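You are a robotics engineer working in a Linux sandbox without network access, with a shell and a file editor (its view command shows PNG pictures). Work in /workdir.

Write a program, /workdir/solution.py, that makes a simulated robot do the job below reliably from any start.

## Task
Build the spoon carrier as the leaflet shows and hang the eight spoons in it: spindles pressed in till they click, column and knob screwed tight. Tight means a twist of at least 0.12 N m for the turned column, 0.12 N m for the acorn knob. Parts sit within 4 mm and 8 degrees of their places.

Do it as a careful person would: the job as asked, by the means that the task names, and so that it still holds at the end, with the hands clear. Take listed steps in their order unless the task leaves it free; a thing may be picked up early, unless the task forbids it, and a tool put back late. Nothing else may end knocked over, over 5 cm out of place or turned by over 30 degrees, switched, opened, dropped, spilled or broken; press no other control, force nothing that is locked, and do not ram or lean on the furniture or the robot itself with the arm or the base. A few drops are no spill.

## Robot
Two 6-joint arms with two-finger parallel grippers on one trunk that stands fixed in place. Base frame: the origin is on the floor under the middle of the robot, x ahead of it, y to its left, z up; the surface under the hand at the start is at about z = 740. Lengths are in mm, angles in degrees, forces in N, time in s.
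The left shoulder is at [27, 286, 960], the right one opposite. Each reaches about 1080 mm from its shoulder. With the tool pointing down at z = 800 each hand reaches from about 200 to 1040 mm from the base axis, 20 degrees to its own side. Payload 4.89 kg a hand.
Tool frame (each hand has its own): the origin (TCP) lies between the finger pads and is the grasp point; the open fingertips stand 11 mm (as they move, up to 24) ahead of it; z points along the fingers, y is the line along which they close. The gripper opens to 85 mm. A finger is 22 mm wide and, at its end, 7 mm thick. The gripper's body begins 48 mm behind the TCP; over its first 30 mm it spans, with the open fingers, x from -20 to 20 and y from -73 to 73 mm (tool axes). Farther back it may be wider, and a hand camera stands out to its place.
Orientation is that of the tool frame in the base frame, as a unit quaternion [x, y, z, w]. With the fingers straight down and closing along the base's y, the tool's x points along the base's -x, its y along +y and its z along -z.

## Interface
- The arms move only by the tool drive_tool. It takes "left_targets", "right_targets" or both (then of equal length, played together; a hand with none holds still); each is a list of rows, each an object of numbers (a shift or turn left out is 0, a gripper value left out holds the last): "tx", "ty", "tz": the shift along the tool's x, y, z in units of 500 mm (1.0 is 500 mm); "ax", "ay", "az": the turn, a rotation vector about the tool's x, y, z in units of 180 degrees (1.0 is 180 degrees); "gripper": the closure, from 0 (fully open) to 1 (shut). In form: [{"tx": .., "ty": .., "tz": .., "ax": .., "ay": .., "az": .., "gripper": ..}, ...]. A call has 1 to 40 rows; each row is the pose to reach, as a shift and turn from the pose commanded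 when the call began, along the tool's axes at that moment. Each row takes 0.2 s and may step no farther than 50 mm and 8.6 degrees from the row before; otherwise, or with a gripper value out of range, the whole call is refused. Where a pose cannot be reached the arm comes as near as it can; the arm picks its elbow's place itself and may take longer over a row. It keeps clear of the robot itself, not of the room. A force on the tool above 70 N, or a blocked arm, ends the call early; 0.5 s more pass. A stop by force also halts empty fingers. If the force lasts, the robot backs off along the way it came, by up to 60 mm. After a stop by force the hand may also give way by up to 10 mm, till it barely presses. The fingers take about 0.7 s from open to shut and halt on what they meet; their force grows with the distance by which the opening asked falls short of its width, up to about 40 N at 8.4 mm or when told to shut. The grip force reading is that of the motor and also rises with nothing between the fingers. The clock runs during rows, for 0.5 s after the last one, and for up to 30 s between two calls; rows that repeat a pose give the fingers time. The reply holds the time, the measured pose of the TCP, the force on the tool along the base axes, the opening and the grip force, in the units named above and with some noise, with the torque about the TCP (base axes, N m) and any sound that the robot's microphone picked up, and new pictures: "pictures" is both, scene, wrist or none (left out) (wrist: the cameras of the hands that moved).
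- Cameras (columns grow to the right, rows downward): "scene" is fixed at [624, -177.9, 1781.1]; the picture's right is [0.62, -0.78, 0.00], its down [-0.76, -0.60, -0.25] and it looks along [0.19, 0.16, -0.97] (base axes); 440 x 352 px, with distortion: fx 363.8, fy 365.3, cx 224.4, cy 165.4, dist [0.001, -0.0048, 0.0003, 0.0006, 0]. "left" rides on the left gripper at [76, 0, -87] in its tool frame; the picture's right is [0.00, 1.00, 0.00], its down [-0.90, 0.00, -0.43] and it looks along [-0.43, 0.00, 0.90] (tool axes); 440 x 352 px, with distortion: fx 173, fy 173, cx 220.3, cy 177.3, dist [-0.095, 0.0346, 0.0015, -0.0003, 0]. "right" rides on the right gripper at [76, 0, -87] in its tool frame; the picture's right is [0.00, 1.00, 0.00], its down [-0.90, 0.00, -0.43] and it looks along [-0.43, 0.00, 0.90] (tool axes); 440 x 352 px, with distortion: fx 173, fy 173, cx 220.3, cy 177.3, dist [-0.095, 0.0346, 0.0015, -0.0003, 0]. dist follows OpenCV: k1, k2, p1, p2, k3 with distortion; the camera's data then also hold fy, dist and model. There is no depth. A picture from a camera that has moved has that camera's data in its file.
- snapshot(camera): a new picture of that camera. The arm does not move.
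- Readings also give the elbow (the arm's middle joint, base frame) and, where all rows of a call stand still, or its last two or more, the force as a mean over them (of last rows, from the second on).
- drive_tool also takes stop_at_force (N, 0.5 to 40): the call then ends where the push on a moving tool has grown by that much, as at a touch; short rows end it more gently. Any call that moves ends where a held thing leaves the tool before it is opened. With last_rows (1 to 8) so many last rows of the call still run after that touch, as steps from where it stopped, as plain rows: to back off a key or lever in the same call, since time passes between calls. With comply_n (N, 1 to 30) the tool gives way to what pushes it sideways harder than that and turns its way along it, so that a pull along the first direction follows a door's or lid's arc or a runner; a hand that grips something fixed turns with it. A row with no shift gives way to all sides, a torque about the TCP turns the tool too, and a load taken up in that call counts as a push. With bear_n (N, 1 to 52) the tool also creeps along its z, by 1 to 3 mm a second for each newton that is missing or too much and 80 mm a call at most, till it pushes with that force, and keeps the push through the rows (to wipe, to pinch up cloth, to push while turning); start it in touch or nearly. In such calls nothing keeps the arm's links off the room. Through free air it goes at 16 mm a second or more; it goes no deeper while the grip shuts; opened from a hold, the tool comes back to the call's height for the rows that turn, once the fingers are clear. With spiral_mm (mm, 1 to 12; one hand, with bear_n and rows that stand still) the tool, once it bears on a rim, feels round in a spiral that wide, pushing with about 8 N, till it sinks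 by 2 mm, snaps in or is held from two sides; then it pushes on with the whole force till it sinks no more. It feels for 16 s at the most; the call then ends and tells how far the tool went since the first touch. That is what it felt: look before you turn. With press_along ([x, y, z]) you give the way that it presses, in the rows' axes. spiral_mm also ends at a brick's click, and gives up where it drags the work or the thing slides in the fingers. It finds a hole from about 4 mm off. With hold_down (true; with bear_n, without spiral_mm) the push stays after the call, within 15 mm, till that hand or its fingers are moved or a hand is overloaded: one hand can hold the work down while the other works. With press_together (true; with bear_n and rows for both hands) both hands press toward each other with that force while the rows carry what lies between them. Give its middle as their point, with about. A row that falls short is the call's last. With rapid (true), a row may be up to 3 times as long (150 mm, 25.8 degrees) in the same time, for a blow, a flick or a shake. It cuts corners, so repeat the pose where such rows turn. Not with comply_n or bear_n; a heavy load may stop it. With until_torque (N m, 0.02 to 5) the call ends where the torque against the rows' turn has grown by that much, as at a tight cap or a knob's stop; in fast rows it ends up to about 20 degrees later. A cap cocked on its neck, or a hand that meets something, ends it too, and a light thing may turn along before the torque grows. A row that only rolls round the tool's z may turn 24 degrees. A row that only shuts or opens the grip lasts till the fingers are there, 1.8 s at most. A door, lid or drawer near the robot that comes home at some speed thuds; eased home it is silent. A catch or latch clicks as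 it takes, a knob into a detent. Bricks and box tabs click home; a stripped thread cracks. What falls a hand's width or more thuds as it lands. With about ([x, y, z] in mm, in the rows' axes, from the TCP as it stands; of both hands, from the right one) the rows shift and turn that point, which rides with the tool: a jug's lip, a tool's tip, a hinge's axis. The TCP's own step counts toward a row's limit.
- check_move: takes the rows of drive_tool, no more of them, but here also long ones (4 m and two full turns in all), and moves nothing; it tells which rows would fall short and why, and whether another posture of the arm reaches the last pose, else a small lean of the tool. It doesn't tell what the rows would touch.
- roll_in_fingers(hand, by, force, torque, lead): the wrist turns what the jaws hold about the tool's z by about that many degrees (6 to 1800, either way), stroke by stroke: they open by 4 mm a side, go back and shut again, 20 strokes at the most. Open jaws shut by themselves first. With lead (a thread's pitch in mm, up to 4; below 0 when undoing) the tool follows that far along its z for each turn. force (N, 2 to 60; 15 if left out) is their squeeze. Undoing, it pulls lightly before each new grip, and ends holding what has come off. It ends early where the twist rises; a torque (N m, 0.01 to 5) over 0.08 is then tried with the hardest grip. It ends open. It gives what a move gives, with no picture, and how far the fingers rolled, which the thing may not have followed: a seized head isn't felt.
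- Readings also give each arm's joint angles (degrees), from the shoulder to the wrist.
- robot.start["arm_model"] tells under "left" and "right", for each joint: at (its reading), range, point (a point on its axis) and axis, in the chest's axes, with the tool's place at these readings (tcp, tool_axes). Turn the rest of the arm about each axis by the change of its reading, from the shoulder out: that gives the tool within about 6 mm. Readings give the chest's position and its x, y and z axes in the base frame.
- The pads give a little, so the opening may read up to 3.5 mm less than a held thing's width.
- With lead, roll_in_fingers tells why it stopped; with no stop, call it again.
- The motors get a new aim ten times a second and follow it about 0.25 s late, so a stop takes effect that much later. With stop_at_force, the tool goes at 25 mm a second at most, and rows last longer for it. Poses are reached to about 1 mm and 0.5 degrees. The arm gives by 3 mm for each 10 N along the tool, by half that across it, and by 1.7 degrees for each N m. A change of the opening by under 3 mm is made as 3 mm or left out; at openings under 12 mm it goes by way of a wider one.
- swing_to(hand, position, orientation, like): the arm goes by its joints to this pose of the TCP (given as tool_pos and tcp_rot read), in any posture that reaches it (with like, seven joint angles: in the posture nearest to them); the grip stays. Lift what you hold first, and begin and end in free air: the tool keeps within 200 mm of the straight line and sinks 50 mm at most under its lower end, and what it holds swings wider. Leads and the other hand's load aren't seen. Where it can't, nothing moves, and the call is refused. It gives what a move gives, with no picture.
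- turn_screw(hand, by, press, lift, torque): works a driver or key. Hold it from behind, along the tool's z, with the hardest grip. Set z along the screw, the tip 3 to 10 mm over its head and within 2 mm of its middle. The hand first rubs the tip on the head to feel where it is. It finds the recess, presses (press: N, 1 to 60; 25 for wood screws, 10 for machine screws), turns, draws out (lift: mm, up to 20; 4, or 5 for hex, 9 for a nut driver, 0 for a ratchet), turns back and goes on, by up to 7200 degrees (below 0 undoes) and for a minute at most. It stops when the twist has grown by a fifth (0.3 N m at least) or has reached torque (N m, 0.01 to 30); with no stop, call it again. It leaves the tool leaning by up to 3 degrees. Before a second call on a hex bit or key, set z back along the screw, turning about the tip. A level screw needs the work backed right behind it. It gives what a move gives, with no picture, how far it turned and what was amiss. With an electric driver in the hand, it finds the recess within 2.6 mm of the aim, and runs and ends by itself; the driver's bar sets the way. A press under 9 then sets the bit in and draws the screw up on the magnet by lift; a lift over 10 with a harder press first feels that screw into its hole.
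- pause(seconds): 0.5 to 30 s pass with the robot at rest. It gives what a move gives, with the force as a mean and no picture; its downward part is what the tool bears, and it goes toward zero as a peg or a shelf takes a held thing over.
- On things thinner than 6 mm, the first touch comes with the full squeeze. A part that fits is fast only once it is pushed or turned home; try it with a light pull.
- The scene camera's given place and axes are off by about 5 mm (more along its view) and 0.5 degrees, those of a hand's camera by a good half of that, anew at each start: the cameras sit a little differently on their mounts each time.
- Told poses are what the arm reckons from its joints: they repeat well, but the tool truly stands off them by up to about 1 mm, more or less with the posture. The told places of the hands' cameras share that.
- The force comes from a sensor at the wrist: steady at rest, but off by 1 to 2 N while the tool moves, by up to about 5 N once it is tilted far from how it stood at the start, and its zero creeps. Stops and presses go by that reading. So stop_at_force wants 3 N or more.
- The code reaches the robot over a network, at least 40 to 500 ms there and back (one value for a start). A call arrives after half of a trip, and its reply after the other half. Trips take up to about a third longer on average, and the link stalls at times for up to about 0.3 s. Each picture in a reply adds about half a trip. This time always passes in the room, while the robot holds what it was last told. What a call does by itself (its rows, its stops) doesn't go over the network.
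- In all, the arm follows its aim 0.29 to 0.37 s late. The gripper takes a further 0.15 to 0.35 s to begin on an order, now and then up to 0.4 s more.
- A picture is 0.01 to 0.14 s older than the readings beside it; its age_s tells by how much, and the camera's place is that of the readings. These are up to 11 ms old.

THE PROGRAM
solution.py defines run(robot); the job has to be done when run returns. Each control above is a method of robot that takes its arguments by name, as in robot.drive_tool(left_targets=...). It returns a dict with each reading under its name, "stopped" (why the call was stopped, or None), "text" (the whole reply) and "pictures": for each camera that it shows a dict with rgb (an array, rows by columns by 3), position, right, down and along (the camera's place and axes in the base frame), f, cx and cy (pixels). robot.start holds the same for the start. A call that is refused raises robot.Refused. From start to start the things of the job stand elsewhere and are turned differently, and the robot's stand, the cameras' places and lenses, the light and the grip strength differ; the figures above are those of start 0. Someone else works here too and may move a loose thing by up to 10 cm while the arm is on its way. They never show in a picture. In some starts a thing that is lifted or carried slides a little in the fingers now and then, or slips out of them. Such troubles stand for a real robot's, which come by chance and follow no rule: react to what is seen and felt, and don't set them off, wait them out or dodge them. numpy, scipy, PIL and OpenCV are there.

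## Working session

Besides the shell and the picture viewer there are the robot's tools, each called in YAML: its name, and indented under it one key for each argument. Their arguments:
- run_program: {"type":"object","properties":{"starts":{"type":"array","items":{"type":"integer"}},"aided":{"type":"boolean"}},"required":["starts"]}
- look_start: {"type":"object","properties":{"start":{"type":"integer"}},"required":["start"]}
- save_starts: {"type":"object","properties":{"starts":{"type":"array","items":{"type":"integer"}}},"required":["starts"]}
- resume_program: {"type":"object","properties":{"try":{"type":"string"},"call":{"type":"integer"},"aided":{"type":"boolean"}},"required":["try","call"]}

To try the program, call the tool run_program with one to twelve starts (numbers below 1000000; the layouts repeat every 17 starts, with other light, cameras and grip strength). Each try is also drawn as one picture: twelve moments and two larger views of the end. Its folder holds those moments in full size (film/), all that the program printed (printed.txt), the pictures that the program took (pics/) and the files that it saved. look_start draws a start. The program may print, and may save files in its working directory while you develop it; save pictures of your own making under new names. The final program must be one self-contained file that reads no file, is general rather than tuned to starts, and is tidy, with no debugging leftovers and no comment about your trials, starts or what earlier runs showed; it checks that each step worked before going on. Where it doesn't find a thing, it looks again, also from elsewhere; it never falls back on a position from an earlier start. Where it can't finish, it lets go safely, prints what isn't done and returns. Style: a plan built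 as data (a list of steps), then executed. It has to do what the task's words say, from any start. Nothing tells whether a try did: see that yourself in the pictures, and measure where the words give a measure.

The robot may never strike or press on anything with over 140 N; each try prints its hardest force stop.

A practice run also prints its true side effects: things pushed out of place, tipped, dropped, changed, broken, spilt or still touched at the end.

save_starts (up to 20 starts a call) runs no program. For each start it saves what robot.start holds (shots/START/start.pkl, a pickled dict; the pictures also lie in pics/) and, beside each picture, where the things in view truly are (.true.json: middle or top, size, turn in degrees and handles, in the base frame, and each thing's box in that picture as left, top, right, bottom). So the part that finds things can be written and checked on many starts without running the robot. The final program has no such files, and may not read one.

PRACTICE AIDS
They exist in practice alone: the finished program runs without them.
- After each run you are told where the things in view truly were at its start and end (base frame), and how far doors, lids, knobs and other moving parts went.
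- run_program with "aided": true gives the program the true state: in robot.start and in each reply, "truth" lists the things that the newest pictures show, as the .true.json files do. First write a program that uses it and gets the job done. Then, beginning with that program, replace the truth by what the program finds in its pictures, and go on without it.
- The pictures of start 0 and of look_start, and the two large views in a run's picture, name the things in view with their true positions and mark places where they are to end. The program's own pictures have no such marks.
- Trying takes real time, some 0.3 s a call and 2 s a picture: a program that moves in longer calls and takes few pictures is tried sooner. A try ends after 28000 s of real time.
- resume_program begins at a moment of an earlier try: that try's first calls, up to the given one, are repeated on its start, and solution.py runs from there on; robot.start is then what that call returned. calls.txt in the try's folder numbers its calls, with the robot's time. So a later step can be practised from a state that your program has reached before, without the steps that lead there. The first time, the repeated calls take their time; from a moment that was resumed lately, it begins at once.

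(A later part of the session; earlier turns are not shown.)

```bash
cd /workdir; cat src/h_job.py
```

```text
# ---------------------------------------------------------------- looking

WHOLE_TABLE = np.array([620, 1130, -600, 680])

# For the left hand's camera, mirrored for the right: its place, and the tool's heading and lean.
OVERVIEWS = [((700, 260, 1090), 0, 8), ((840, 300, 1120), -95, 22), ((850, 150, 1130), -150, 10),
             ((830, 130, 1060), 80, 22)]


def overview(cell):
    """Pictures of the whole table from both hands, from other places each time."""
    views = []
    for hand in sorted(HANDS, key=lambda hand: hand != cell.arm.name):
        arm, side, own = cell.use(hand), HANDS[hand], []
        for place, heading, lean in OVERVIEWS:
            place = np.multiply(place, (1, side, 1)) + RANDOM.uniform((-60, -60, 0), (0, 60, 18)) * bool(arm.overviews)
            tool = pose(place) @ turn(Z, heading * side) @ turn(Y, lean) @ DOWN @ pose(-CAMERA)
            if np.isfinite(cell.world.price(hand, tool[None, None], 85, wanted=20)[0]):
                arm.travel(tool, 85)
                own.append(arm.look())
        views += arm.calibrated(own)
    return views


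def survey(cell):
    """Finds all the things on the table."""
    views, things = overview(cell), []
    for kind in (LEAFLET, RACK, BLOCK, SLOTTED, SMALL, FOOT, COLUMN, KNOB):
        T, score = search(kind, views, things, (880, 1220, -400, 400) if kind is LEAFLET else WHOLE_TABLE, kind.rests)
        if score < kind.sure:
            raise Trouble(f"the {kind.name} wasn't found")
        if kind is BLOCK:
            spindles = [Layer("boxwood", moved(SPINDLE.pieces, *SUPPLY[SPINDLE][1]))]
            T = max(T, T @ turn(Z, 180), key=lambda T: fit(spindles, T, views, (1, 1, 0, 0, 0, 0), T)[1])
        things.append(Thing(kind, T))
    cell.world.front, cell.world.things = front_edge(views, things), things
    for kind, (holder, places, *_) in SUPPLY.items():
        things += [Thing(kind, local, cell.world.one(holder)) for local in places]


def on_top(kind, views, others, area):
    """Fits of a part that lies on top of one of the holders or wheels."""
    for base in others:
        outline = apply(base.pose, base.kind.points)[:, :2]
        low, high = np.maximum(outline.min(0), area[::2]), np.minimum(outline.max(0), area[1::2])
        if base.kind in (BLOCK, RACK, SLOTTED, SMALL) and (high > low + 6).all():
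            height = at(base.pose)[2] + base.kind.solids[0][4] - TABLE
            T, score = search(kind, views, [other for other in others if other is not base], np.c_[low, high].ravel(),
                              shift(Z, height) @ kind.rests, [base])
            if distance([base], at(T @ kind.middle) - 10 * Z, 5) < 5:
                yield T, score


def can_rest(kind, T, others):
    """Tells whether a free fit is credible: not sunk into the table, and askew only with something to lean on."""
    points = apply(T, kind.points)
    stands = upright(T) and upright(kind.rests[0])
    return points[:, 2].min() > TABLE - 7 and not (stands and distance(others, points, 9).min() > 8)


def locate(world, thing, views, area):
    """The best account that the pictures give of a thing: its score, its pose, and its seat if it fell into one."""
    kind = thing.kind
    known = [other for other in world.without(thing) if not other.lost]
    family = [other for other in known if other.root is thing.root]
    others = [other for other in known if other not in family]
    alike = [other for other in others if other.kind.material in (kind.material, "paper")]
    views = [view.without(alike) for view in views]
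    rests = kind.rests if thing.holder is None else [shift(Z, at(thing.local)[2])]
    fits = [search(kind, views, others, area, rests, family)]
    loose = kind in ASSEMBLY and thing.holder is None
    if loose and kind in SUPPLY:
        fits += on_top(kind, views, others, area)
    accounts = [(score, T, None) for T, score in fits]
    if loose:
        guesses = [T for T, _ in fits] + [thing.pose] + (rods(kind, views, area) if kind.slender else [])
        fits = [fit_freely(kind, guess, views, others) for guess in guesses]
        if kind is SPOON:
            fits.append(fit_freely(kind, max(fits, key=lambda f: f[1])[0] @ turn(Z, 180), views, others))
        accounts += [((0.85 if can_rest(kind, T, others) else 0.6) * score - 0.02, T, None) for T, score in fits]
        for seat in world.seats(ASSEMBLY, kind) + (world.seats(SUPPLY, kind) if kind in SUPPLY else []):
            if thing.lost and norm((at(seat.pose) - thing.middle)[:2]) < 60:
                for guess in seat.pose @ turn(Z, [-15, 0, 15] if kind.period == 45 else [0]):
                    T, score = fit(kind.layers, guess, views, (1.5, 1.5, 2, 1.5, 1.5, kind.slack[5]), guess, others)
                    accounts.append((score, T, seat))
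    if kind.slender:
        accounts = [(score * min(filled(kind, T, views, others) / 0.75, 1) ** 2, T, seat)
                    for score, T, seat in accounts]
    return max(((score * (world.inland(at(T @ kind.middle)) > 4), T, seat) for score, T, seat in accounts),
               key=lambda account: account[0])


def find(cell, thing, arm=None):
    """Measures a thing from close by; if it isn't there, looks around it and then over the whole table."""
    world, arm, views = cell.world, arm or cell.use_nearest(thing), []
    wanted = 3 if thing.kind in SUPPLY or thing.lost else 2
    for _ in range(14):
        arm.travel(viewpoint(world, arm.name, arm.pose, thing, views, arm.held), 85 if arm.held is None else None)
        views.append(arm.look())
        if len(views) < wanted:
            continue
        before = thing.middle
        score, T, seat = locate(world, thing, views[-4:], np.repeat(before[:2], 2) + (-140, 140, -140, 140))
        if score >= thing.kind.sure and seat is not None:
            return thing.put(seat.pose if thing.kind in SUPPLY else T, seat.holder)
        if score >= thing.kind.sure:
            world.update(thing, T)
            if norm(thing.middle - before) < 30:
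                thing.lost = False
                return
            views = []
        elif len(views) > 4 and arm.held is None:
            score, T, _ = locate(world, thing, overview(cell), WHOLE_TABLE)
            if score >= 0.6 * thing.kind.sure:
                world.update(thing, T)
            arm, views = cell.use_nearest(thing), []
    thing.lost = True
    raise Trouble(f"the {thing.kind.name} wasn't found")


def confirm(world, thing, view):
    """Tells whether one picture shows a thing about where it was, and corrects its pose."""
    kind = thing.kind
    spoons = [spoon for spoon in world.all(SPOON) if spoon.holder is thing and kind is RACK]
    bowls = [Layer("boxwood", moved([BOWL], *[spoon.local for spoon in spoons]), weight=2)] if spoons else []
    exact = kind in DISCS or bool(bowls)
    slack = np.multiply(kind.slack, (1, 1, 0, 0, 0, 1)).clip(0, 7 if exact else 1.5)
    T, score = fit(kind.layers + bowls, thing.pose, [view], slack, pose(thing.middle), world.without(thing, *spoons))
    if score < 0.8 * kind.sure or norm(at(T @ kind.middle) - thing.middle) > 12:
        thing.lost = True
    elif exact:
        world.update(thing, T)
    return not thing.lost


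# ---------------------------------------------------------------- handling

def close_on(arm, part, tool, hold):
    """Brings the open fingers around a part and shuts them; for a thin one that lies, they first feel the ground."""
    arm.line(tool @ shift(Z, -BACK_OFF + 6))
    if arm.feel(tool @ shift(Z, np.r_[np.linspace(6 - BACK_OFF, 0, 10), 0]), 7) and norm(at(arm.pose) - at(tool)) > 3:
        problem = "the fingers met something on their way to"
    else:
        if part.kind in SUPPLY and abs(part.pose[2, 2]) < 0.1 and arm.lower(3):
            arm.drive([arm.pose @ shift(Z, fingertip(hold.opening) - fingertip(hold.width) - 0.3)] * 2)
        arm.grip(0)
        if abs(arm.gap - hold.width) < 4:
            return
        problem = "the fingers didn't close properly on"
        arm.grip(hold.opening)
    arm.back_off()
    part.failed_grasps.append(hold)
    part.root.lost = True
    part.put(part.pose, lost=True)
    raise Trouble(f"{problem} the {part.kind.name}")


def pick(arm, move):
    part, hold, origin = move.part, move.grasp, seat_of(move.part)
    arm.travel(part.pose @ move.take @ hold.pose @ shift(Z, -BACK_OFF), hold.opening)
    if not confirm(arm.world, part.root, arm.look()):
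        raise Trouble(f"the {part.root.kind.name} isn't where it was")
    close_on(arm, part, part.pose @ move.take @ hold.pose, hold)
    local = inverse(arm.pose) @ part.pose @ move.take
    part.local, part.holder = shift(Y, -at(local @ hold.pose)[1]) @ local, arm
    arm.line(shift(Z, origin.rise) @ arm.pose, 14)


def settle(arm, tool, seat):
    """Lowers the held part by feel till the tool is at a pose; where one rim stops it twice, feels for the hole."""
    def above():
        return at(arm.pose)[2] - at(tool)[2]

    arm.line(shift(Z, seat.depth + 11) @ tool, 18)
    rim = np.inf
    for _ in range(8):
        touched = arm.lower(max(above(), 0) + 7)
        if not touched or above() < seat.play or arm.held.kind is SPOON:
            return (touched or seat.sink > 0) and above() < seat.play
        stuck, rim = above() > rim - 3, above()
        if stuck:
            arm.bear(8, 2, spiral_mm=4)
            if above() > rim - 3:
                break
    return False


def press(arm, forces):
    """Presses the gripped spindle harder and harder till it clicks."""
    for force in forces:
        if not arm.clicked:
            arm.bear(force, 7)
    return arm.clicked


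def place(cell, seat, give, hold):
    """Sets the held part into a seat and lets go; where it doesn't go in, it tries on either side of that spot."""
    arm, world = cell.arm, cell.world
    part = arm.held
    watch = seat.holder is not None and part.kind in SUPPLY and slant(-(seat.pose @ hold.pose)[:3, 2]) < 45
    offsets = [(0, 0), (0, 0), (3.5, 0), (-3.5, 0)] + [(0, 3.5), (0, -3.5), (7, 0), (-7, 0)] * (part.kind is SPOON)
    for offset in offsets:
        def tool():
            return seat.pose @ give @ pose((*offset, 0)) @ inverse(part.local)

        arm.travel(shift(Z, seat.rise) @ tool())
        if watch and not confirm(world, seat.holder, arm.look()):
            find(cell, seat.holder, arm)
            continue
        arm.line(shift(Z, seat.rise) @ tool())
        arm.sounds = ""
        seated = settle(arm, tool(), seat)
        if seat.in_carrier and part.kind is SPINDLE:
            part.pressed = press(arm, (20, 32, 44) if seated else (20,))
            if seated and not part.pressed:
                part.put(seat.pose, lost=True)
                arm.release(hold.opening)
                raise Trouble("the fingers slid down the spindle before it clicked")
            seated = part.pressed
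        if seated and seat.holder is not None:
            part.put(shift(Z, -seat.sink) @ seat.pose, seat.holder)
            return arm.release(hold.opening)
        if seated or not seat.in_carrier and offset == offsets[-1]:
            if not seated:
                arm.lower(40)
            part.put(part.pose, lost=not seated)
            return arm.release(hold.opening)
        arm.line(shift(Z, seat.rise) @ tool(), 14)
    raise Trouble(f"the {part.kind.name} didn't go into its place")


def drag(cell, part):
    """Pulls a part that the fingers can't get around into the open, under their shut tips."""
    hand, tool, pull = plan_drag(cell.world, part)
    arm = cell.use(hand)
    arm.travel(shift(Z, 6) @ tool @ shift(Z, -BACK_OFF), 0)
    arm.line(shift(Z, 6) @ tool, 14)
    part.lost, part.drags = True, part.drags + 1
    if arm.lower(12):
        start = arm.pose
        arm.feel(pose(np.linspace(0, 1, 20)[:, None] * pull - 2 * Z) @ start, 20)
        part.local = pose((at(arm.pose) - at(start)) * (1, 1, 0)) @ part.local
    arm.line(shift(Z, 8) @ arm.pose)
    arm.back_off()


def grip_in_carrier(cell, part, *holds):
    """Shuts the better placed hand on a mounted part, with room to turn it; returns its arm."""
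    world, turns, options = cell.world, part.kind.turns, []
    for hand, hold in itertools.product(HANDS, holds):
        tools = (part.pose @ turns @ hold.pose)[:, None] @ shift(Z, np.linspace(0, -BACK_OFF, 4))
        turned = (part.pose @ turns @ turn(Z, -15) @ hold.pose)[:, None]
        costs = world.price(hand, np.concatenate([turned, tools], 1), hold.opening, [part], wanted=20)
        costs += hold.cost + 2 * (hand != cell.arm.name) + np.abs(posture(hand, tools[:, 0]).roll) / 50
        options.append((costs.min(), hand, hold, turns[costs.argmin()] @ hold.pose))
    cost, hand, hold, tool = min(options, key=lambda option: option[0])
    if not np.isfinite(cost):
        raise Trouble(f"no hand reaches the {part.kind.name} in the carrier")
    arm = cell.use(hand)
    arm.travel(part.pose @ tool @ shift(Z, -BACK_OFF), hold.opening)
    if not confirm(world, world.carrier(), arm.look()):
        raise Trouble("the carrier isn't where it was")
    close_on(arm, part, part.pose @ tool, hold)
    return arm


def move_carrier(cell, angle=0):
    """Lifts the carrier a little by the part that was screwed on last, and sets it on its site, turned by an angle."""
    world, foot = cell.world, cell.world.one(FOOT)
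    part = (world.mounted(KNOB) or world.mounted(COLUMN))[0]
    hold = FROM_ABOVE[part.kind]
    arm = grip_in_carrier(cell, part, hold)
    start = arm.pose
    goal = pose(world.site + 5 * Z) @ turn(Z, angle) @ pose(-at(foot.pose)) @ start
    arm.drive([shift(Z, 5) @ start] * 2)
    arm.feel([*between(arm.name, arm.pose, goal, 5, 4), goal, goal], 12)
    arm.lower(8)
    T = arm.pose @ inverse(start) @ foot.pose
    foot.put(pose((*at(T)[:2], TABLE)) @ turn(Z, bearing(T[:3, 0])))
    arm.release(hold.opening)
    find(cell, world.carrier())


def keep_site(cell, kind):
    """Before a part goes on, brings the carrier back if it was moved; tells whether it did so."""
    world = cell.world
    # While the knob is missing, the small wheel leaves nothing to lift the carrier by.
    if kind is KNOB or norm(at(world.one(FOOT).pose) - world.site) < 25:
        return False
    (set_foot if kind is COLUMN else move_carrier)(cell)
    return True


def make_way(cell, parts, seats):
    """For when no hand can bring a part to a seat: turns the carrier, or else drags the part into the open."""
    part = parts[0]
    angle = part.kind in SUPPLY and seats[0].in_carrier and plan_turn(cell.world, parts, seats, cell.arm.name)
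    if angle:
        move_carrier(cell, angle)
    elif part.holder is None:
        drag(cell, part)
        find(cell, part)
    else:
        raise Trouble(f"no way was found to take a {part.kind.name} to its place")


def carry(cell, parts, seats):
    """Brings one of the parts to one of the seats; first measures what the working hand hasn't seen yet."""
    world, kind, fresh = cell.world, parts[0].kind, set()
    for _ in range(16):
        if any(seat.in_carrier for seat in seats) and keep_site(cell, kind):
            fresh = set()
        move = plan_move(world, parts, seats, cell.arm.name)
        if move is None:
            make_way(cell, parts, seats)
            fresh = set()
            continue
        arm, part, seat = cell.use(move.hand), move.part, move.seat
        if part.holder is None and arm not in fresh:
            find(cell, part, arm)
            if seat.holder is not None:
                find(cell, world.carrier() if seat.in_carrier else seat.holder, cell.use(move.hand))
            fresh.add(arm)
        elif part.holder is not None and arm not in part.holder.seen_by:
            find(cell, part.holder, arm)
            part.holder.seen_by.add(arm)
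        else:
            pick(arm, move)
            place(cell, seat, move.give, move.grasp)
            if seat in seats:
                return
            parts, fresh = [part], set()
    raise Trouble(f"the {kind.name} didn't get to its place")


def mount(cell, kind, count=1):
    """Sees to it that so many parts of a kind sit in the carrier; a stray one goes first if a hand can take it."""
    world = cell.world
    while len(world.mounted(kind)) < count:
        seats = world.seats(ASSEMBLY, kind)
        stock = [part for part in world.all(kind) if part.holder is not None and part not in world.mounted(kind)]
        choices = [[part] for part in world.all(kind) if part.holder is None] + [stock] * bool(stock)
        ready = (parts for parts in choices if len(choices) == 1 or plan_move(world, parts, seats, cell.arm.name))
        carry(cell, next(ready, choices[0]), seats)


# ---------------------------------------------------------------- the steps of the job

LEAD = 1.25  # The pitch of both threads.
SNUG, TIGHT, FIRM = 0.14, 0.17, 0.21  # In N m; the task asks for 0.12.


def set_foot(cell):
    """Clears a site that both hands reach and sets the foot there."""
    world, foot = cell.world, cell.world.one(FOOT)
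    world.site = choose_site(world)
    for part, near in in_the_way(world, world.site).items():
        if near:
            carry(cell, [part], resting_places(world, part))
    if norm(at(foot.pose) - world.site) > 6:
        carry(cell, [foot], [Seat(None, pose(world.site))])
    # The slots are to lie on either side of the one heading that the wrist can't roll to.
    hand = min(HANDS, key=lambda hand: norm(world.one(RACK).middle - shoulder(hand)))
    roll = posture(hand, pose(world.site + 160 * Z) @ DOWN).roll
    foot.put(pose((*at(foot.pose)[:2], TABLE)) @ turn(Z, 22.5 - HANDS[hand] * roll))


def stand_knob(cell):
    """Stands the knob up near the site while the carrier isn't in the way, so that it can be taken from above."""
    knob = cell.world.one(KNOB)
    if upright(knob.pose):
        find(cell, knob)
    if not upright(knob.pose):
        carry(cell, [knob], free_spots(cell.world, knob, pose(), 12))


def run_down(arm, part, seated):
    """Spins the gripped part down its thread till it stops, or is well past where it should."""
    for _ in range(6):
        to_go = (at(part.local) - at(seated))[2] / LEAD * 360
        stopped = arm.call("roll_in_fingers", hand=arm.name, by=float(np.clip(to_go + 90, 180, 720)), lead=LEAD,
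                           torque=SNUG, force=25)
        part.local = shift(Z, -arm.reply["fingers rolled"] / 360 * LEAD) @ part.local
        if stopped or to_go < 0:
            return


def twist(arm, part):
    """Bears down, so that the foot can't spin, and turns slowly; tells whether the torque rose far enough."""
    arm.grip(0)
    axis, before = pose(at(part.pose)), arm.reading("ft_torque")[2]
    turns = axis @ turn(Z, -0.8 * np.arange(-2, 19).clip(0)) @ inverse(axis)
    stopped = arm.drive(turns @ shift(Z, -4) @ arm.pose, until_torque=FIRM)
    if stopped:
        return "torque grew" in stopped
    torque = arm.reading("ft_torque")[2] - before
    arm.drive([shift(Z, 3) @ arm.pose] * 2)
    return torque > TIGHT


def screw_on(cell, kind, turns):
    """Stands the column or the knob on its thread and screws it tight."""
    mount(cell, kind)
    part, hold = cell.world.one(kind), FROM_ABOVE[kind]
    seated = ASSEMBLY[kind][1][0] @ shift(Z, -turns * LEAD)
    arm = grip_in_carrier(cell, part, hold)
    run_down(arm, part, seated)
    if kind is COLUMN:
        arm.release(hold.opening)
        hold = BY_THE_BELLY
        arm = grip_in_carrier(cell, part, hold)
    tight = twist(arm, part)
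    arm.release(hold.opening)
    if not tight:
        raise Trouble(f"the {kind.name} didn't get tight")
    part.local = seated


def press_in(cell, count):
    """Mounts so many spindles; one that stands in its hole without a click gets more force than any of them takes."""
    mount(cell, SPINDLE, count)
    for part in cell.world.mounted(SPINDLE):
        if not part.pressed:
            arm = grip_in_carrier(cell, part, *BY_THE_PIN)
            arm.sounds = ""
            press(arm, (20, 35, 50))
            part.pressed = True
            arm.release(BY_THE_PIN[0].opening)


def clear_hands(cell):
    cell.use(None)


def set_down(cell):
    """Puts the held part in a place where it can wait."""
    world, arm, part = cell.world, cell.arm, cell.arm.held
    hold = Grasp(inverse(part.local), arm.gap, min(arm.gap + 13, 85))
    seats = resting_places(world, part)
    costs, turns = handling(world, part.kind, seats, [part], [hold], [arm.name])
    if not np.isfinite(costs.min()):
        raise Trouble(f"there is nowhere to set down the {part.kind.name}")
    place(cell, seats[costs.argmin()], part.kind.turns[turns.flat[costs.argmin()]], hold)


def recover(cell):
    """After a mishap: sets down what is held and looks for what isn't where it was."""
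    if cell.arm.held is not None:
        set_down(cell)
    for thing in cell.world.things:
        if thing.lost and (thing.kind is FOOT or thing.kind in SUPPLY):
            find(cell, cell.world.carrier())
        if thing.lost:
            find(cell, thing)


def lower_and_open(cell):
    arm = cell.arm
    arm.lower(at(arm.pose)[2] - TABLE - 10)
    arm.held.put(arm.held.pose)
    arm.release(min(arm.gap + 16, 85))


def let_go(cell):
    """Sets down what is still held, or else lowers it till it touches, and takes both hands away."""
    for action in (set_down, lower_and_open, clear_hands):
        try:
            if cell.arm.held is not None or action is clear_hands:
                action(cell)
        except MISHAPS as trouble:
            print(f"While letting go: {trouble}.")


@dataclass
class Step:
    name: str
    action: object
    arguments: tuple = ()


PLAN = [
    Step("find the parts", survey),
    Step("set the foot where both hands reach it", set_foot),
    Step("stand the knob ready", stand_knob),
    Step("screw the column tight onto the foot", screw_on, (COLUMN, 4.0)),
    Step("slide the slotted wheel onto the column", mount, (SLOTTED,)),
    *[Step(f"press in spindle {n}", press_in, (n,)) for n in range(1, 9)],
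    Step("set the small wheel onto the spindles", mount, (SMALL,)),
    Step("screw the knob tight", screw_on, (KNOB, 6.4)),
    *[Step(f"hang spoon {n}", mount, (SPOON, n)) for n in range(1, 9)],
    Step("take the hands away", clear_hands),
]
ATTEMPTS = 10


def attempt(cell, step):
    """Carries out a step, again after a mishap; tells whether it was done."""
    for _ in range(ATTEMPTS):
        try:
            recover(cell)
            step.action(cell, *step.arguments)
            return True
        except MISHAPS as trouble:
            print(f"While trying to {step.name}: {trouble}.")
    return False


def run(robot):
    cell = Cell(robot)
    for index, step in enumerate(PLAN):
        if not attempt(cell, step):
            let_go(cell)
            print("Not done: " + "; ".join(step.name for step in PLAN[index:-1]) + ".")
            return
    print("The carrier is built and the eight spoons hang in it.")
```

```bash
cd /workdir; cat tmp/bowl.py; cat tmp/inhand2.py; cat mk.sh build.sh; cat dev.py | head -120
```

```text
import sys, re; sys.path.insert(0, '/workdir')
from vw import *
A_, B_ = [], []; ims = []
for run in sorted(glob.glob('runs/06[02]_*')):
    for n in calls(run)[::2]:
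        d = pickle.load(open(f'{run}/v{n:04d}.pkl', 'rb'))
        tr = d['truth']; tr = (tr['things'] if isinstance(tr, dict) else tr) or []
        eye = np.array(d['pic']['position']); along = np.array(d['pic']['along'])
        sp = [t for t in tr if t['name'] == 'boxwood spoon' and t['tilt'] == 0 and abs(t['centre'][2] - 829) < 1]
        sp = [t for t in sp if norm(t['centre'] + 44 * Z - eye) < 260 and unit(t['centre'] + 44 * Z - eye) @ along > .75]
        if len(sp) < 2 or not d['trim'].any(): continue
        v, w, arm = load(run, n)
        if arm.held is not None: continue
        Ts = [pose(t['centre']) @ turn(Z, t['yaw'] + 90) @ pose((1.6, 0, -65)) for t in sp]
        T0 = Ts[0]; L = [Layer('boxwood', moved([BOWL], *[inverse(T0) @ T for T in Ts]))]
        ray = unit(np.mean([at(T) for T in Ts], 0) + 108 * Z - v.eye) @ T0[:3, :3]
        T, s = fit(L, T0, [v], (3, 3, 0, 0, 0, 0), T0, [])
        if s < .25: continue
        D = at(inverse(T0) @ T)
        A_.append(ray); B_.append(D)
        if abs(ray[1]) > .6 and len(ims) < 8: ims.append(draw(v, [(L, T0)], at(T0) + 108 * Z, 36, 6, n))
A_, B_ = np.array(A_), np.array(B_)
print(len(A_)); sx = A_[:, 0] / -A_[:, 2]; sy = A_[:, 1] / -A_[:, 2]
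for lo, hi in ((-3, -.6), (-.6, -.2), (-.2, .2), (.2, .5), (.5, .8), (.8, 3)):
    m = (sx > lo) & (sx <= hi)
    if m.any(): print(lo, hi, m.sum(), 'dx', B_[m, 0].mean().round(2), B_[m, 0].std().round(2), 'dy', B_[m, 1].mean().round(2))
print(np.polyfit(sx, B_[:, 0], 1), np.polyfit(sy, B_[:, 1], 1))
sheet(ims, 4)
import sys, re; sys.path.insert(0, '/workdir'); sys.path.insert(0, '/workdir/tmp')
from inhand import *
for run in sys.argv[1:]:
    R = []
    for n, k, g, ok, res, mv in cases(run):
        if k: continue
        v, w, arm = load(run, n); p = arm.held
        if p is None: continue
        T, s = fit(SPOON.layers, p.pose, [v], (2.5, 1, 4, 3, 3, 0), p.pose @ shift(Z, 108), [])
        D = inverse(p.pose) @ T
        tr = [t for t in v.truth if t['name'] == 'boxwood spoon']; t = min(tr, key=lambda t: norm(p.middle - t['centre']))
        terr = apply(inverse(p.pose), np.array([t['centre']], float))[0] - (-1.6, 0, 65)
        wh = [t for t in v.truth if t['name'] == 'slotted wheel'][0]
        werr = (w.one(SLOTTED).middle + mv - wh['centre']) @ p.pose[:3, :3]
        print(run[-4:], n, 'g', g, 'OK  ' if ok else 'miss', f'{res[2]:5.1f}', f'{s:.2f}', 'tip', at(D), 'mid', at(D @ SPOON.middle) - at(SPOON.middle), 'true', terr, t['tilt'], 'wheel', werr[:2])
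# usage: [DROPS="{...}"] [SHARE=0.6] [SKIP="(..)"] sh mk.sh [LAST] [RESUME]
cd /workdir; sh build.sh; cat sol.py dev.py > solution.py
echo "LAST = ${1:-99}" >> solution.py
echo "DROPS = ${DROPS:-None}; DROP_SHARE = ${SHARE:-1}; SKIP = ${SKIP:-()}; CAP = ${CAP:-99999}; HOOKS = dict(${HOOKS:-})" >> solution.py
if [ -n "$2" ]; then echo "RESUME = '$2'" >> solution.py; else echo "RESUME = None" >> solution.py; fi
python -c "import ast;ast.parse(open('solution.py').read())"
cd /workdir; cat src/[a-z]_*.py > sol.py


# ================================================================ DEVELOPMENT WRAPPER
import pickle, time, traceback, os, contextlib, io
np.set_printoptions(precision=1, suppress=True, linewidth=200)
LOGF = None
STATE = dict(n=0, truth=None, clock=0)
TRUE_NAME = {"foot": "round foot", "column": "turned column", "knob": "acorn knob", "slotted wheel": "slotted wheel",
             "small wheel": "small wheel", "spindle": "turned spindle", "spoon": "boxwood spoon"}
KINDS = {k.name: k for k in (LEAFLET, RACK, BLOCK, SLOTTED, SMALL, FOOT, COLUMN, KNOB, SPINDLE, SPOON)}


def log(*a):
    LOGF.write(" ".join(str(x) for x in a) + "\n"); LOGF.flush()


class Capped(Exception): pass


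class Proxy:
    def __init__(s, robot):
        s.r, s.start, s.Refused = robot, robot.start, robot.Refused

    def __getattr__(s, name):
        def f(**k):
            STATE["n"] += 1
            try:
                rep = getattr(s.r, name)(**k)
            except s.r.Refused as e:
                log(" ", STATE["n"], name, "REFUSED", e); raise
            h = k.get("hand") or k.get("camera") or ("left" if "left_targets" in k else "right")
            if rep.get("truth") is not None: STATE["truth"] = rep["truth"]
            opt = {a: b for a, b in k.items() if "targets" not in a and a not in ("hand", "camera")}
            rows = k.get(h + "_targets")
            if name != "snapshot":
                q = Rotation.from_quat(rep[h + "_tcp_rot"]).as_matrix()
                log(" ", STATE["n"], f"{rep['clock']:.0f}s", h[0], name[:5], len(rows) if rows else "", opt or "", np.array(rep[h + "_tool_pos"]),
                    f"lean{slant(-q[:, 2]):.0f}", "F", np.array(rep[h + "_wrist_force"]), f"Tz{rep[h + '_ft_torque'][2]:.2f}", "gap", rep[h + "_finger_gap"],
                    *(["STOP", rep["stopped"]] if rep["stopped"] else []), *(["HEARD", rep["heard"]] if rep.get("heard") else []),
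                    *(["rolled", rep.get("fingers rolled")] if name == "roll_in_fingers" else []))
                STATE["clock"] = rep["clock"]
                if rep["clock"] > CAP: raise Capped()
                extra = [l for l in rep["text"].split("\n") if l.split(":")[0] not in rep and "joints allow" not in l and l != rep["stopped"] and not l.startswith("stopped")]
                extra += [f"{a}={b}" for a, b in rep.items() if not a.startswith(("left_", "right_", "chest")) and a not in ("text", "pictures", "clock", "stopped", "truth", "heard", "fingers rolled", "strokes") and "joints allow" not in a and not a.startswith("stopped in")]
                if extra: log("     TEXT", extra)
            return rep
        return f


def dump_world(world):
    ix = lambda h: None if h is None else world.things.index(h) if isinstance(h, Thing) else h.name
    return dict(things=[(t.kind.name, t.local.copy(), ix(t.holder), t.lost, False, t.pose.copy()) for t in world.things],
                front=world.front, site=world.site)


def error(thing):
    tr = STATE["truth"]
    if not tr: return ""
    tr = tr["things"] if isinstance(tr, dict) else tr
    if thing.kind in (BLOCK, RACK):
        kids = [t for t in CELL.world.things if t.holder is thing]
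        return "kid " + error(kids[0]) if kids else ""
    c = [t for t in tr if t["name"] == TRUE_NAME.get(thing.kind.name)]
    if not c: return "(no truth)"
    t = min(c, key=lambda t: norm(thing.middle - t["centre"]))
    out = f"err {thing.middle - t['centre']} tilt {slant(thing.pose[:3, 2]):.0f}/{t['tilt']}"
    if thing.kind is SPOON: out += f" yaw {bearing(thing.pose[:3, 0]):.0f},{bearing(thing.pose[:3, 2]):.0f}/{t['yaw']} xz {thing.pose[2, 0]:.1f}"
    if thing.kind.period == 45: out += f" dyaw {wrap(bearing(thing.pose[:3, 0]) - t['yaw'], 45):.1f}"
    return out


def instrument():
    g = globals()
    _look, _fit = Arm.look, fit
    scores = []

    def look(arm):
        v = _look(arm)
        pickle.dump(dict(pic={k: x for k, x in v.picture.items() if k != "rgb"}, png=cv2.imencode(".png", v.picture["rgb"])[1], hand=arm.name, tool=v.tool, gap=arm.gap, trim=arm.trim,
                         colour=arm.table_colour, truth=STATE["truth"], world=dump_world(arm.world)), open(f"v{STATE['n']:04d}.pkl", "wb"))
        log(" ", STATE["n"], "look")
        return v
    Arm.look = look

    def fit2(*a, **k):
        r = _fit(*a, **k); scores.append(round(r[1], 2)); return r
    g["fit"] = fit2

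    def traced(name, thing_of, show_scores=True):
        f = g[name]

        def w(*a, **k):
            th = thing_of(*a); before = th.pose.copy(); scores.clear()
            try:
                return f(*a, **k)
            finally:
                d = inverse(before) @ th.pose
                log(name.upper(), th.kind.name, scores if show_scores else max(scores or [0]), "moved", th.middle - at(before @ th.kind.middle),
                    f"{norm(rotation_vector(d)):.1f}deg", error(th))
        g[name] = w
    traced("confirm", lambda w, t, *a: t)
    traced("find", lambda c, t, *a: t, False)
    _locate = locate

    def locate2(w, th, *a):
        r = _locate(w, th, *a); log("  locate", th.kind.name, at(r[1] @ th.kind.middle), f"tilt {slant(r[1][:3, 2]):.0f} {r[0]:.2f}", "seat" if r[2] else "")
        if th.kind is SPOON and th.holder is None: log("    facing", "down" if r[1][2, 0] > .5 else "up" if r[1][2, 0] < -.5 else "side")
        pass; return r
    g["locate"] = locate2
    _pick = pick

    def pick2(arm, m):
        log("PICK", m.part.kind.name, arm.name, "grasp", [x is m.grasp for x in m.part.kind.grasps].index(True), m.part.middle, "->", at(m.seat.pose), m.seat.holder and m.seat.holder.kind.name)
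        return _pick(arm, m)
    g["pick"] = pick2
    _settle = settle

    def settle2(arm, tool, seat):
        r = _settle(arm, tool, seat); log("SETTLE", r, at(arm.pose) - at(tool)); return r
    g["settle"] = settle2
```

```bash
cd /workdir; cat src/g_arm.py; cat src/b_robot.py
```

```text
# ---------------------------------------------------------------- moving

YIELD = 0.35  # How far the arm gives for each newton.


class Arm:
    """One arm with its gripper and camera."""

    def __init__(self, robot, name, world):
        self.robot, self.name, self.world = robot, name, world
        self.reply, self.sounds = robot.start, ""
        self.trim, self.table_colour, self.overviews = np.zeros(6), np.full(3, 130.0), []
        self.home = pose((430, 520 * HANDS[name], 1060)) @ DOWN

    def reading(self, name):
        return np.array(self.reply[f"{self.name}_{name}"], float)

    @property
    def pose(self):
        return pose(self.reading("tool_pos"), Rotation.from_quat(self.reading("tcp_rot")).as_matrix())

    @property
    def gap(self):
        return float(self.reading("finger_gap"))

    @property
    def held(self):
        return next((thing for thing in self.world.things if thing.holder is self), None)

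    @property
    def clicked(self):
        return "snap" in self.sounds or "click" in self.sounds

    def call(self, control, **arguments):
        """Runs a control and returns why it was stopped, if it was."""
        part = self.held
        try:
            self.reply = getattr(self.robot, control)(**arguments)
        except self.robot.Refused as refusal:
            raise Trouble(f"{control} was refused: {refusal}") from None
        self.sounds += str(self.reply.get("heard") or "")
        if part is not None and (self.gap < 3 or "left the tool" in (self.reply["stopped"] or "")):
            part.put(shift(Z, TABLE - apply(part.pose, part.kind.points)[:, 2].min()) @ part.pose, lost=True)
            raise Trouble(f"the {part.kind.name} slipped out of the fingers")
        return self.reply["stopped"]

    def drive(self, poses, gap=None, **options):
        for first in range(0, len(poses), 21):
            steps = inverse(self.pose) @ np.array(poses[first:first + 21])
            rows = [dict(zip(("tx", "ty", "tz", "ax", "ay", "az"), map(float, row)))
                    for row in np.c_[at(steps) / 500, rotation_vector(steps) / 180]]
            if gap is not None:
                rows = [dict(row, gripper=1 - gap / 85) for row in rows]
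            stopped = self.call("drive_tool", **{f"{self.name}_targets": rows}, **options)
            if stopped:
                return stopped

    def arrive(self, poses, gap=None):
        """Follows poses to their end; if it is held up, it goes back a little and doubts what stands near."""
        way = np.array([self.pose, *poses])
        if not self.drive(poses, gap) and norm(at(self.pose) - at(way[-1])) > 3:
            self.drive(between(self.name, self.pose, way[-1], 20, 6))
        if norm(at(self.pose) - at(way[-1])) > 6:
            for thing in map(self.world.one, (RACK, BLOCK, FOOT) if self.world.things else ()):
                thing.lost |= thing.holder is None and bool(norm(thing.middle - at(self.pose)) < 350)
            reached = norm(at(way) - at(self.pose)).argmin()
            self.drive(between(self.name, self.pose, way[max(reached - 3, 0)], 20, 6))
            raise Trouble(f"the {self.name} arm was held up on its way")

    def line(self, goal, stride=25):
        self.arrive([*between(self.name, self.pose, goal, stride, 6), goal])

    def travel(self, goal, gap=None):
        """Goes through free air; the fingers narrow on the way, but widen only at its end."""
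        widen = gap is not None and gap > self.gap + 2
        on_the_way = None if widen else gap
        rows = self.world.route(self.name, self.pose, goal, self.gap if on_the_way is None else gap, self.held)
        self.arrive(rows, on_the_way)
        if widen:
            self.grip(gap)

    def feel(self, poses, force):
        """Follows poses until something is touched; tells whether that happened."""
        return bool(self.drive(poses, stop_at_force=force))

    def lower(self, way, force=4):
        """Goes straight down till something is touched, by that way at the most."""
        return self.feel(shift(Z, -np.r_[np.arange(0, way, 3), way, way]) @ self.pose, force)

    def bear(self, force, rows, **options):
        """Pushes down with a force and eases off again."""
        if not self.drive([self.pose] * rows, bear_n=force, press_along=(-self.pose[2, :3]).tolist(), **options):
            self.drive([shift(Z, YIELD * force) @ self.pose] * 2)

    def grip(self, gap):
        self.drive([self.pose], gap)

    def back_off(self):
        self.line(self.pose @ shift(Z, -BACK_OFF), 16)

    def release(self, gap):
        self.grip(gap)
        self.back_off()

    def look(self):
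        picture = self.robot.snapshot(camera=self.name)["pictures"][self.name]
        return View(picture, self.pose, self.gap, self.trim, self.table_colour)

    def calibrated(self, views):
        """The same views with this camera's colour and mounting, which its first overviews tell."""
        def renewed(views):
            return [View(view.picture, view.tool, view.gap, self.trim, self.table_colour) for view in views]

        if not self.trim.any():
            self.overviews += views
            self.table_colour = table_colour(np.concatenate([view.colours for view in self.overviews]))
            self.trim = calibrate(renewed(self.overviews))
        return renewed(views)


class Cell:
    """Both arms and what they know; one arm works while the other waits at its home."""

    def __init__(self, robot):
        self.world = World()
        self.arms = {name: Arm(robot, name, self.world) for name in HANDS}
        self.arm = self.arms["left"]

    def use(self, hand):
        for arm in self.arms.values():
            if arm.name != hand and norm(at(arm.pose) - at(arm.home)) > 20:
                arm.travel(arm.home)
        self.arm = self.arms.get(hand, self.arm)
        return self.arm

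    def use_nearest(self, thing):
        if self.arm.held is not None:
            return self.arm
        return self.use(min(HANDS, key=lambda h: norm(thing.middle - shoulder(h)) - 60 * (h == self.arm.name)))


# ---------------------------------------------------------------- the robot's build

CAMERA = np.array([76.0, 0.0, -87.0])
LINK_RADIUS = 72.0
JOINT_LOW = np.array([-165, -90, 8, -60, 12, -172.0])
JOINT_HIGH = np.array([165, 108, 158, 268, 165, 172.0])


def fingertip(gap):
    """How far the fingertips stand ahead of the TCP."""
    return np.sqrt(57.5 ** 2 - (gap / 2 - 5.5) ** 2) - 33


def corners(xs, ys, zs):
    return np.stack(grid(xs, ys, zs), -1).astype(float)


def finger_pieces(gap):
    """Convex pieces that cover the gripper as its own camera sees it."""
    tip, half = fingertip(gap), gap / 2
    pad = corners([-11, 11], [half, half + 8], [tip, tip - 38])
    heel = corners([-14, 14], [half + 1, half + 22], [tip - 41, tip - 50])
    links = np.r_[heel, corners([-14, 14], [4, 70], [-62])]
    finger = [pad, np.r_[pad[1::2], heel, corners([-8, 8], [half + 12], [tip - 15])], links]
    return finger + [piece * [1, -1, 1] for piece in finger] + [corners([-20, 20], [-45, 45], [-52, -62])]


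def hand_spheres(gap):
    """Spheres (x, y, z, radius) that cover the gripper and its camera."""
    tip, half = fingertip(gap), gap / 2
    finger = [(x, half + 4, tip - back, 4) for x in (-7, 0, 7) for back in (4, 11, 18)]
    finger += [(x, half + 7, tip - back, 7) for x in (-4, 4) for back in (25, 34)]
    finger += [(0, y, z, 14) for y, z in np.linspace((half + 12, tip - 47), (44 + 0.35 * half, -56), 3)]
    finger += [(0, 26, -68, 22), (0, 42 + 0.25 * half, -68, 22)]
    side = finger + [(-42, 8, -93, 17), (-42, 8, -111, 17)]
    body = [(0, 0, -68, 22), (0, 0, -112, 40), (0, 0, -150, 44), (0, 0, -195, 48), (52, 0, -114, 16), (84, 0, -99, 29)]
    return np.r_[side, np.multiply(side, (1, -1, 1, 1)), body]


def shoulder(hand):
    return np.array([60, 420 * HANDS[hand], 960])


@dataclass
class Posture:
    """How an arm stands for a stack of tool poses."""
    possible: np.ndarray
    strain: np.ndarray
    roll: np.ndarray
    links: np.ndarray


def posture(hand, tools):
    side, way = HANDS[hand], tools[..., :3, 2]
    wrist = at(tools) - 242 * way - shoulder(hand)
    swing = np.radians(bearing(wrist)) + side * np.arcsin(np.minimum(134 / norm(wrist[..., :2]), 1))
    out = np.stack([np.cos(swing), np.sin(swing), 0 * swing], -1)
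    across = np.cross(Z, out)
    link = unit(np.cross(way, across))
    knuckle = wrist - 100 * link
    ahead, up = dot(knuckle, out), knuckle[..., 2]
    stretch = np.hypot(ahead, up)
    bend = np.arccos(np.clip((stretch ** 2 - 425 ** 2 - 392 ** 2) / (2 * 425 * 392), -1, 1))
    lift = np.arctan2(ahead, up) - np.arctan2(392 * np.sin(bend), 425 + 392 * np.cos(bend))
    pitch = lift + bend - np.arctan2(dot(link, out), link[..., 2])
    roll = -side * np.arctan2(dot(np.cross(tools[..., :3, 0], link), way), -dot(link, tools[..., :3, 0]))
    angles = np.degrees(np.stack([-side * swing, lift, bend, pitch + np.pi / 2,
                                  np.pi / 2 + side * np.arcsin(dot(way, across).clip(-1, 1)), roll], -1))
    angles[..., 3] = wrap(angles[..., 3] - 104) + 104
    spare = np.minimum(angles - JOINT_LOW, JOINT_HIGH - angles)
    elbow = 425 * (np.sin(lift)[..., None] * out + np.cos(lift)[..., None] * Z)
    forearm = ahead[..., None] * out + up[..., None] * Z
    links = [wrist, knuckle, (wrist + knuckle) / 2, (knuckle + forearm) / 2]
    links += [forearm + t * (elbow - forearm) for t in (0, 0.15, 0.3, 0.45, 0.6)]
    strain = ((1 - spare / (25, 10, 22, 25, 30, 12)).clip(0) ** 2).sum(-1) * 2
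    return Posture((spare > 0).all(-1), strain, angles[..., 5], np.stack(links, -2) + shoulder(hand))


def between(hand, start, end, stride=None, swing=None, shares=None):
    """Poses on the straight way from start to end, rolling the way that the wrist allows."""
    axis = np.cross(start[:3, 2], end[:3, 2])
    tilt = unit(axis) * np.degrees(np.arctan2(norm(axis), start[:3, 2] @ end[:3, 2]))
    twist = bearing((inverse(spin(tilt) @ start) @ end)[:3, 0])
    rolls = posture(hand, np.array([start, end])).roll
    twist += 360 * round((HANDS[hand] * (rolls[0] - rolls[1]) - twist) / 360)
    if shares is None:
        count = max(1, norm(at(end) - at(start)) / stride, np.hypot(norm(tilt), twist) / swing)
        shares = np.linspace(0, 1, int(np.ceil(count)) + 1)[1:]
    poses = turn(tilt, shares) @ start @ turn(Z, shares * twist)
    poses[:, :3, 3] = at(start) + np.outer(shares, at(end) - at(start))
    return poses
```

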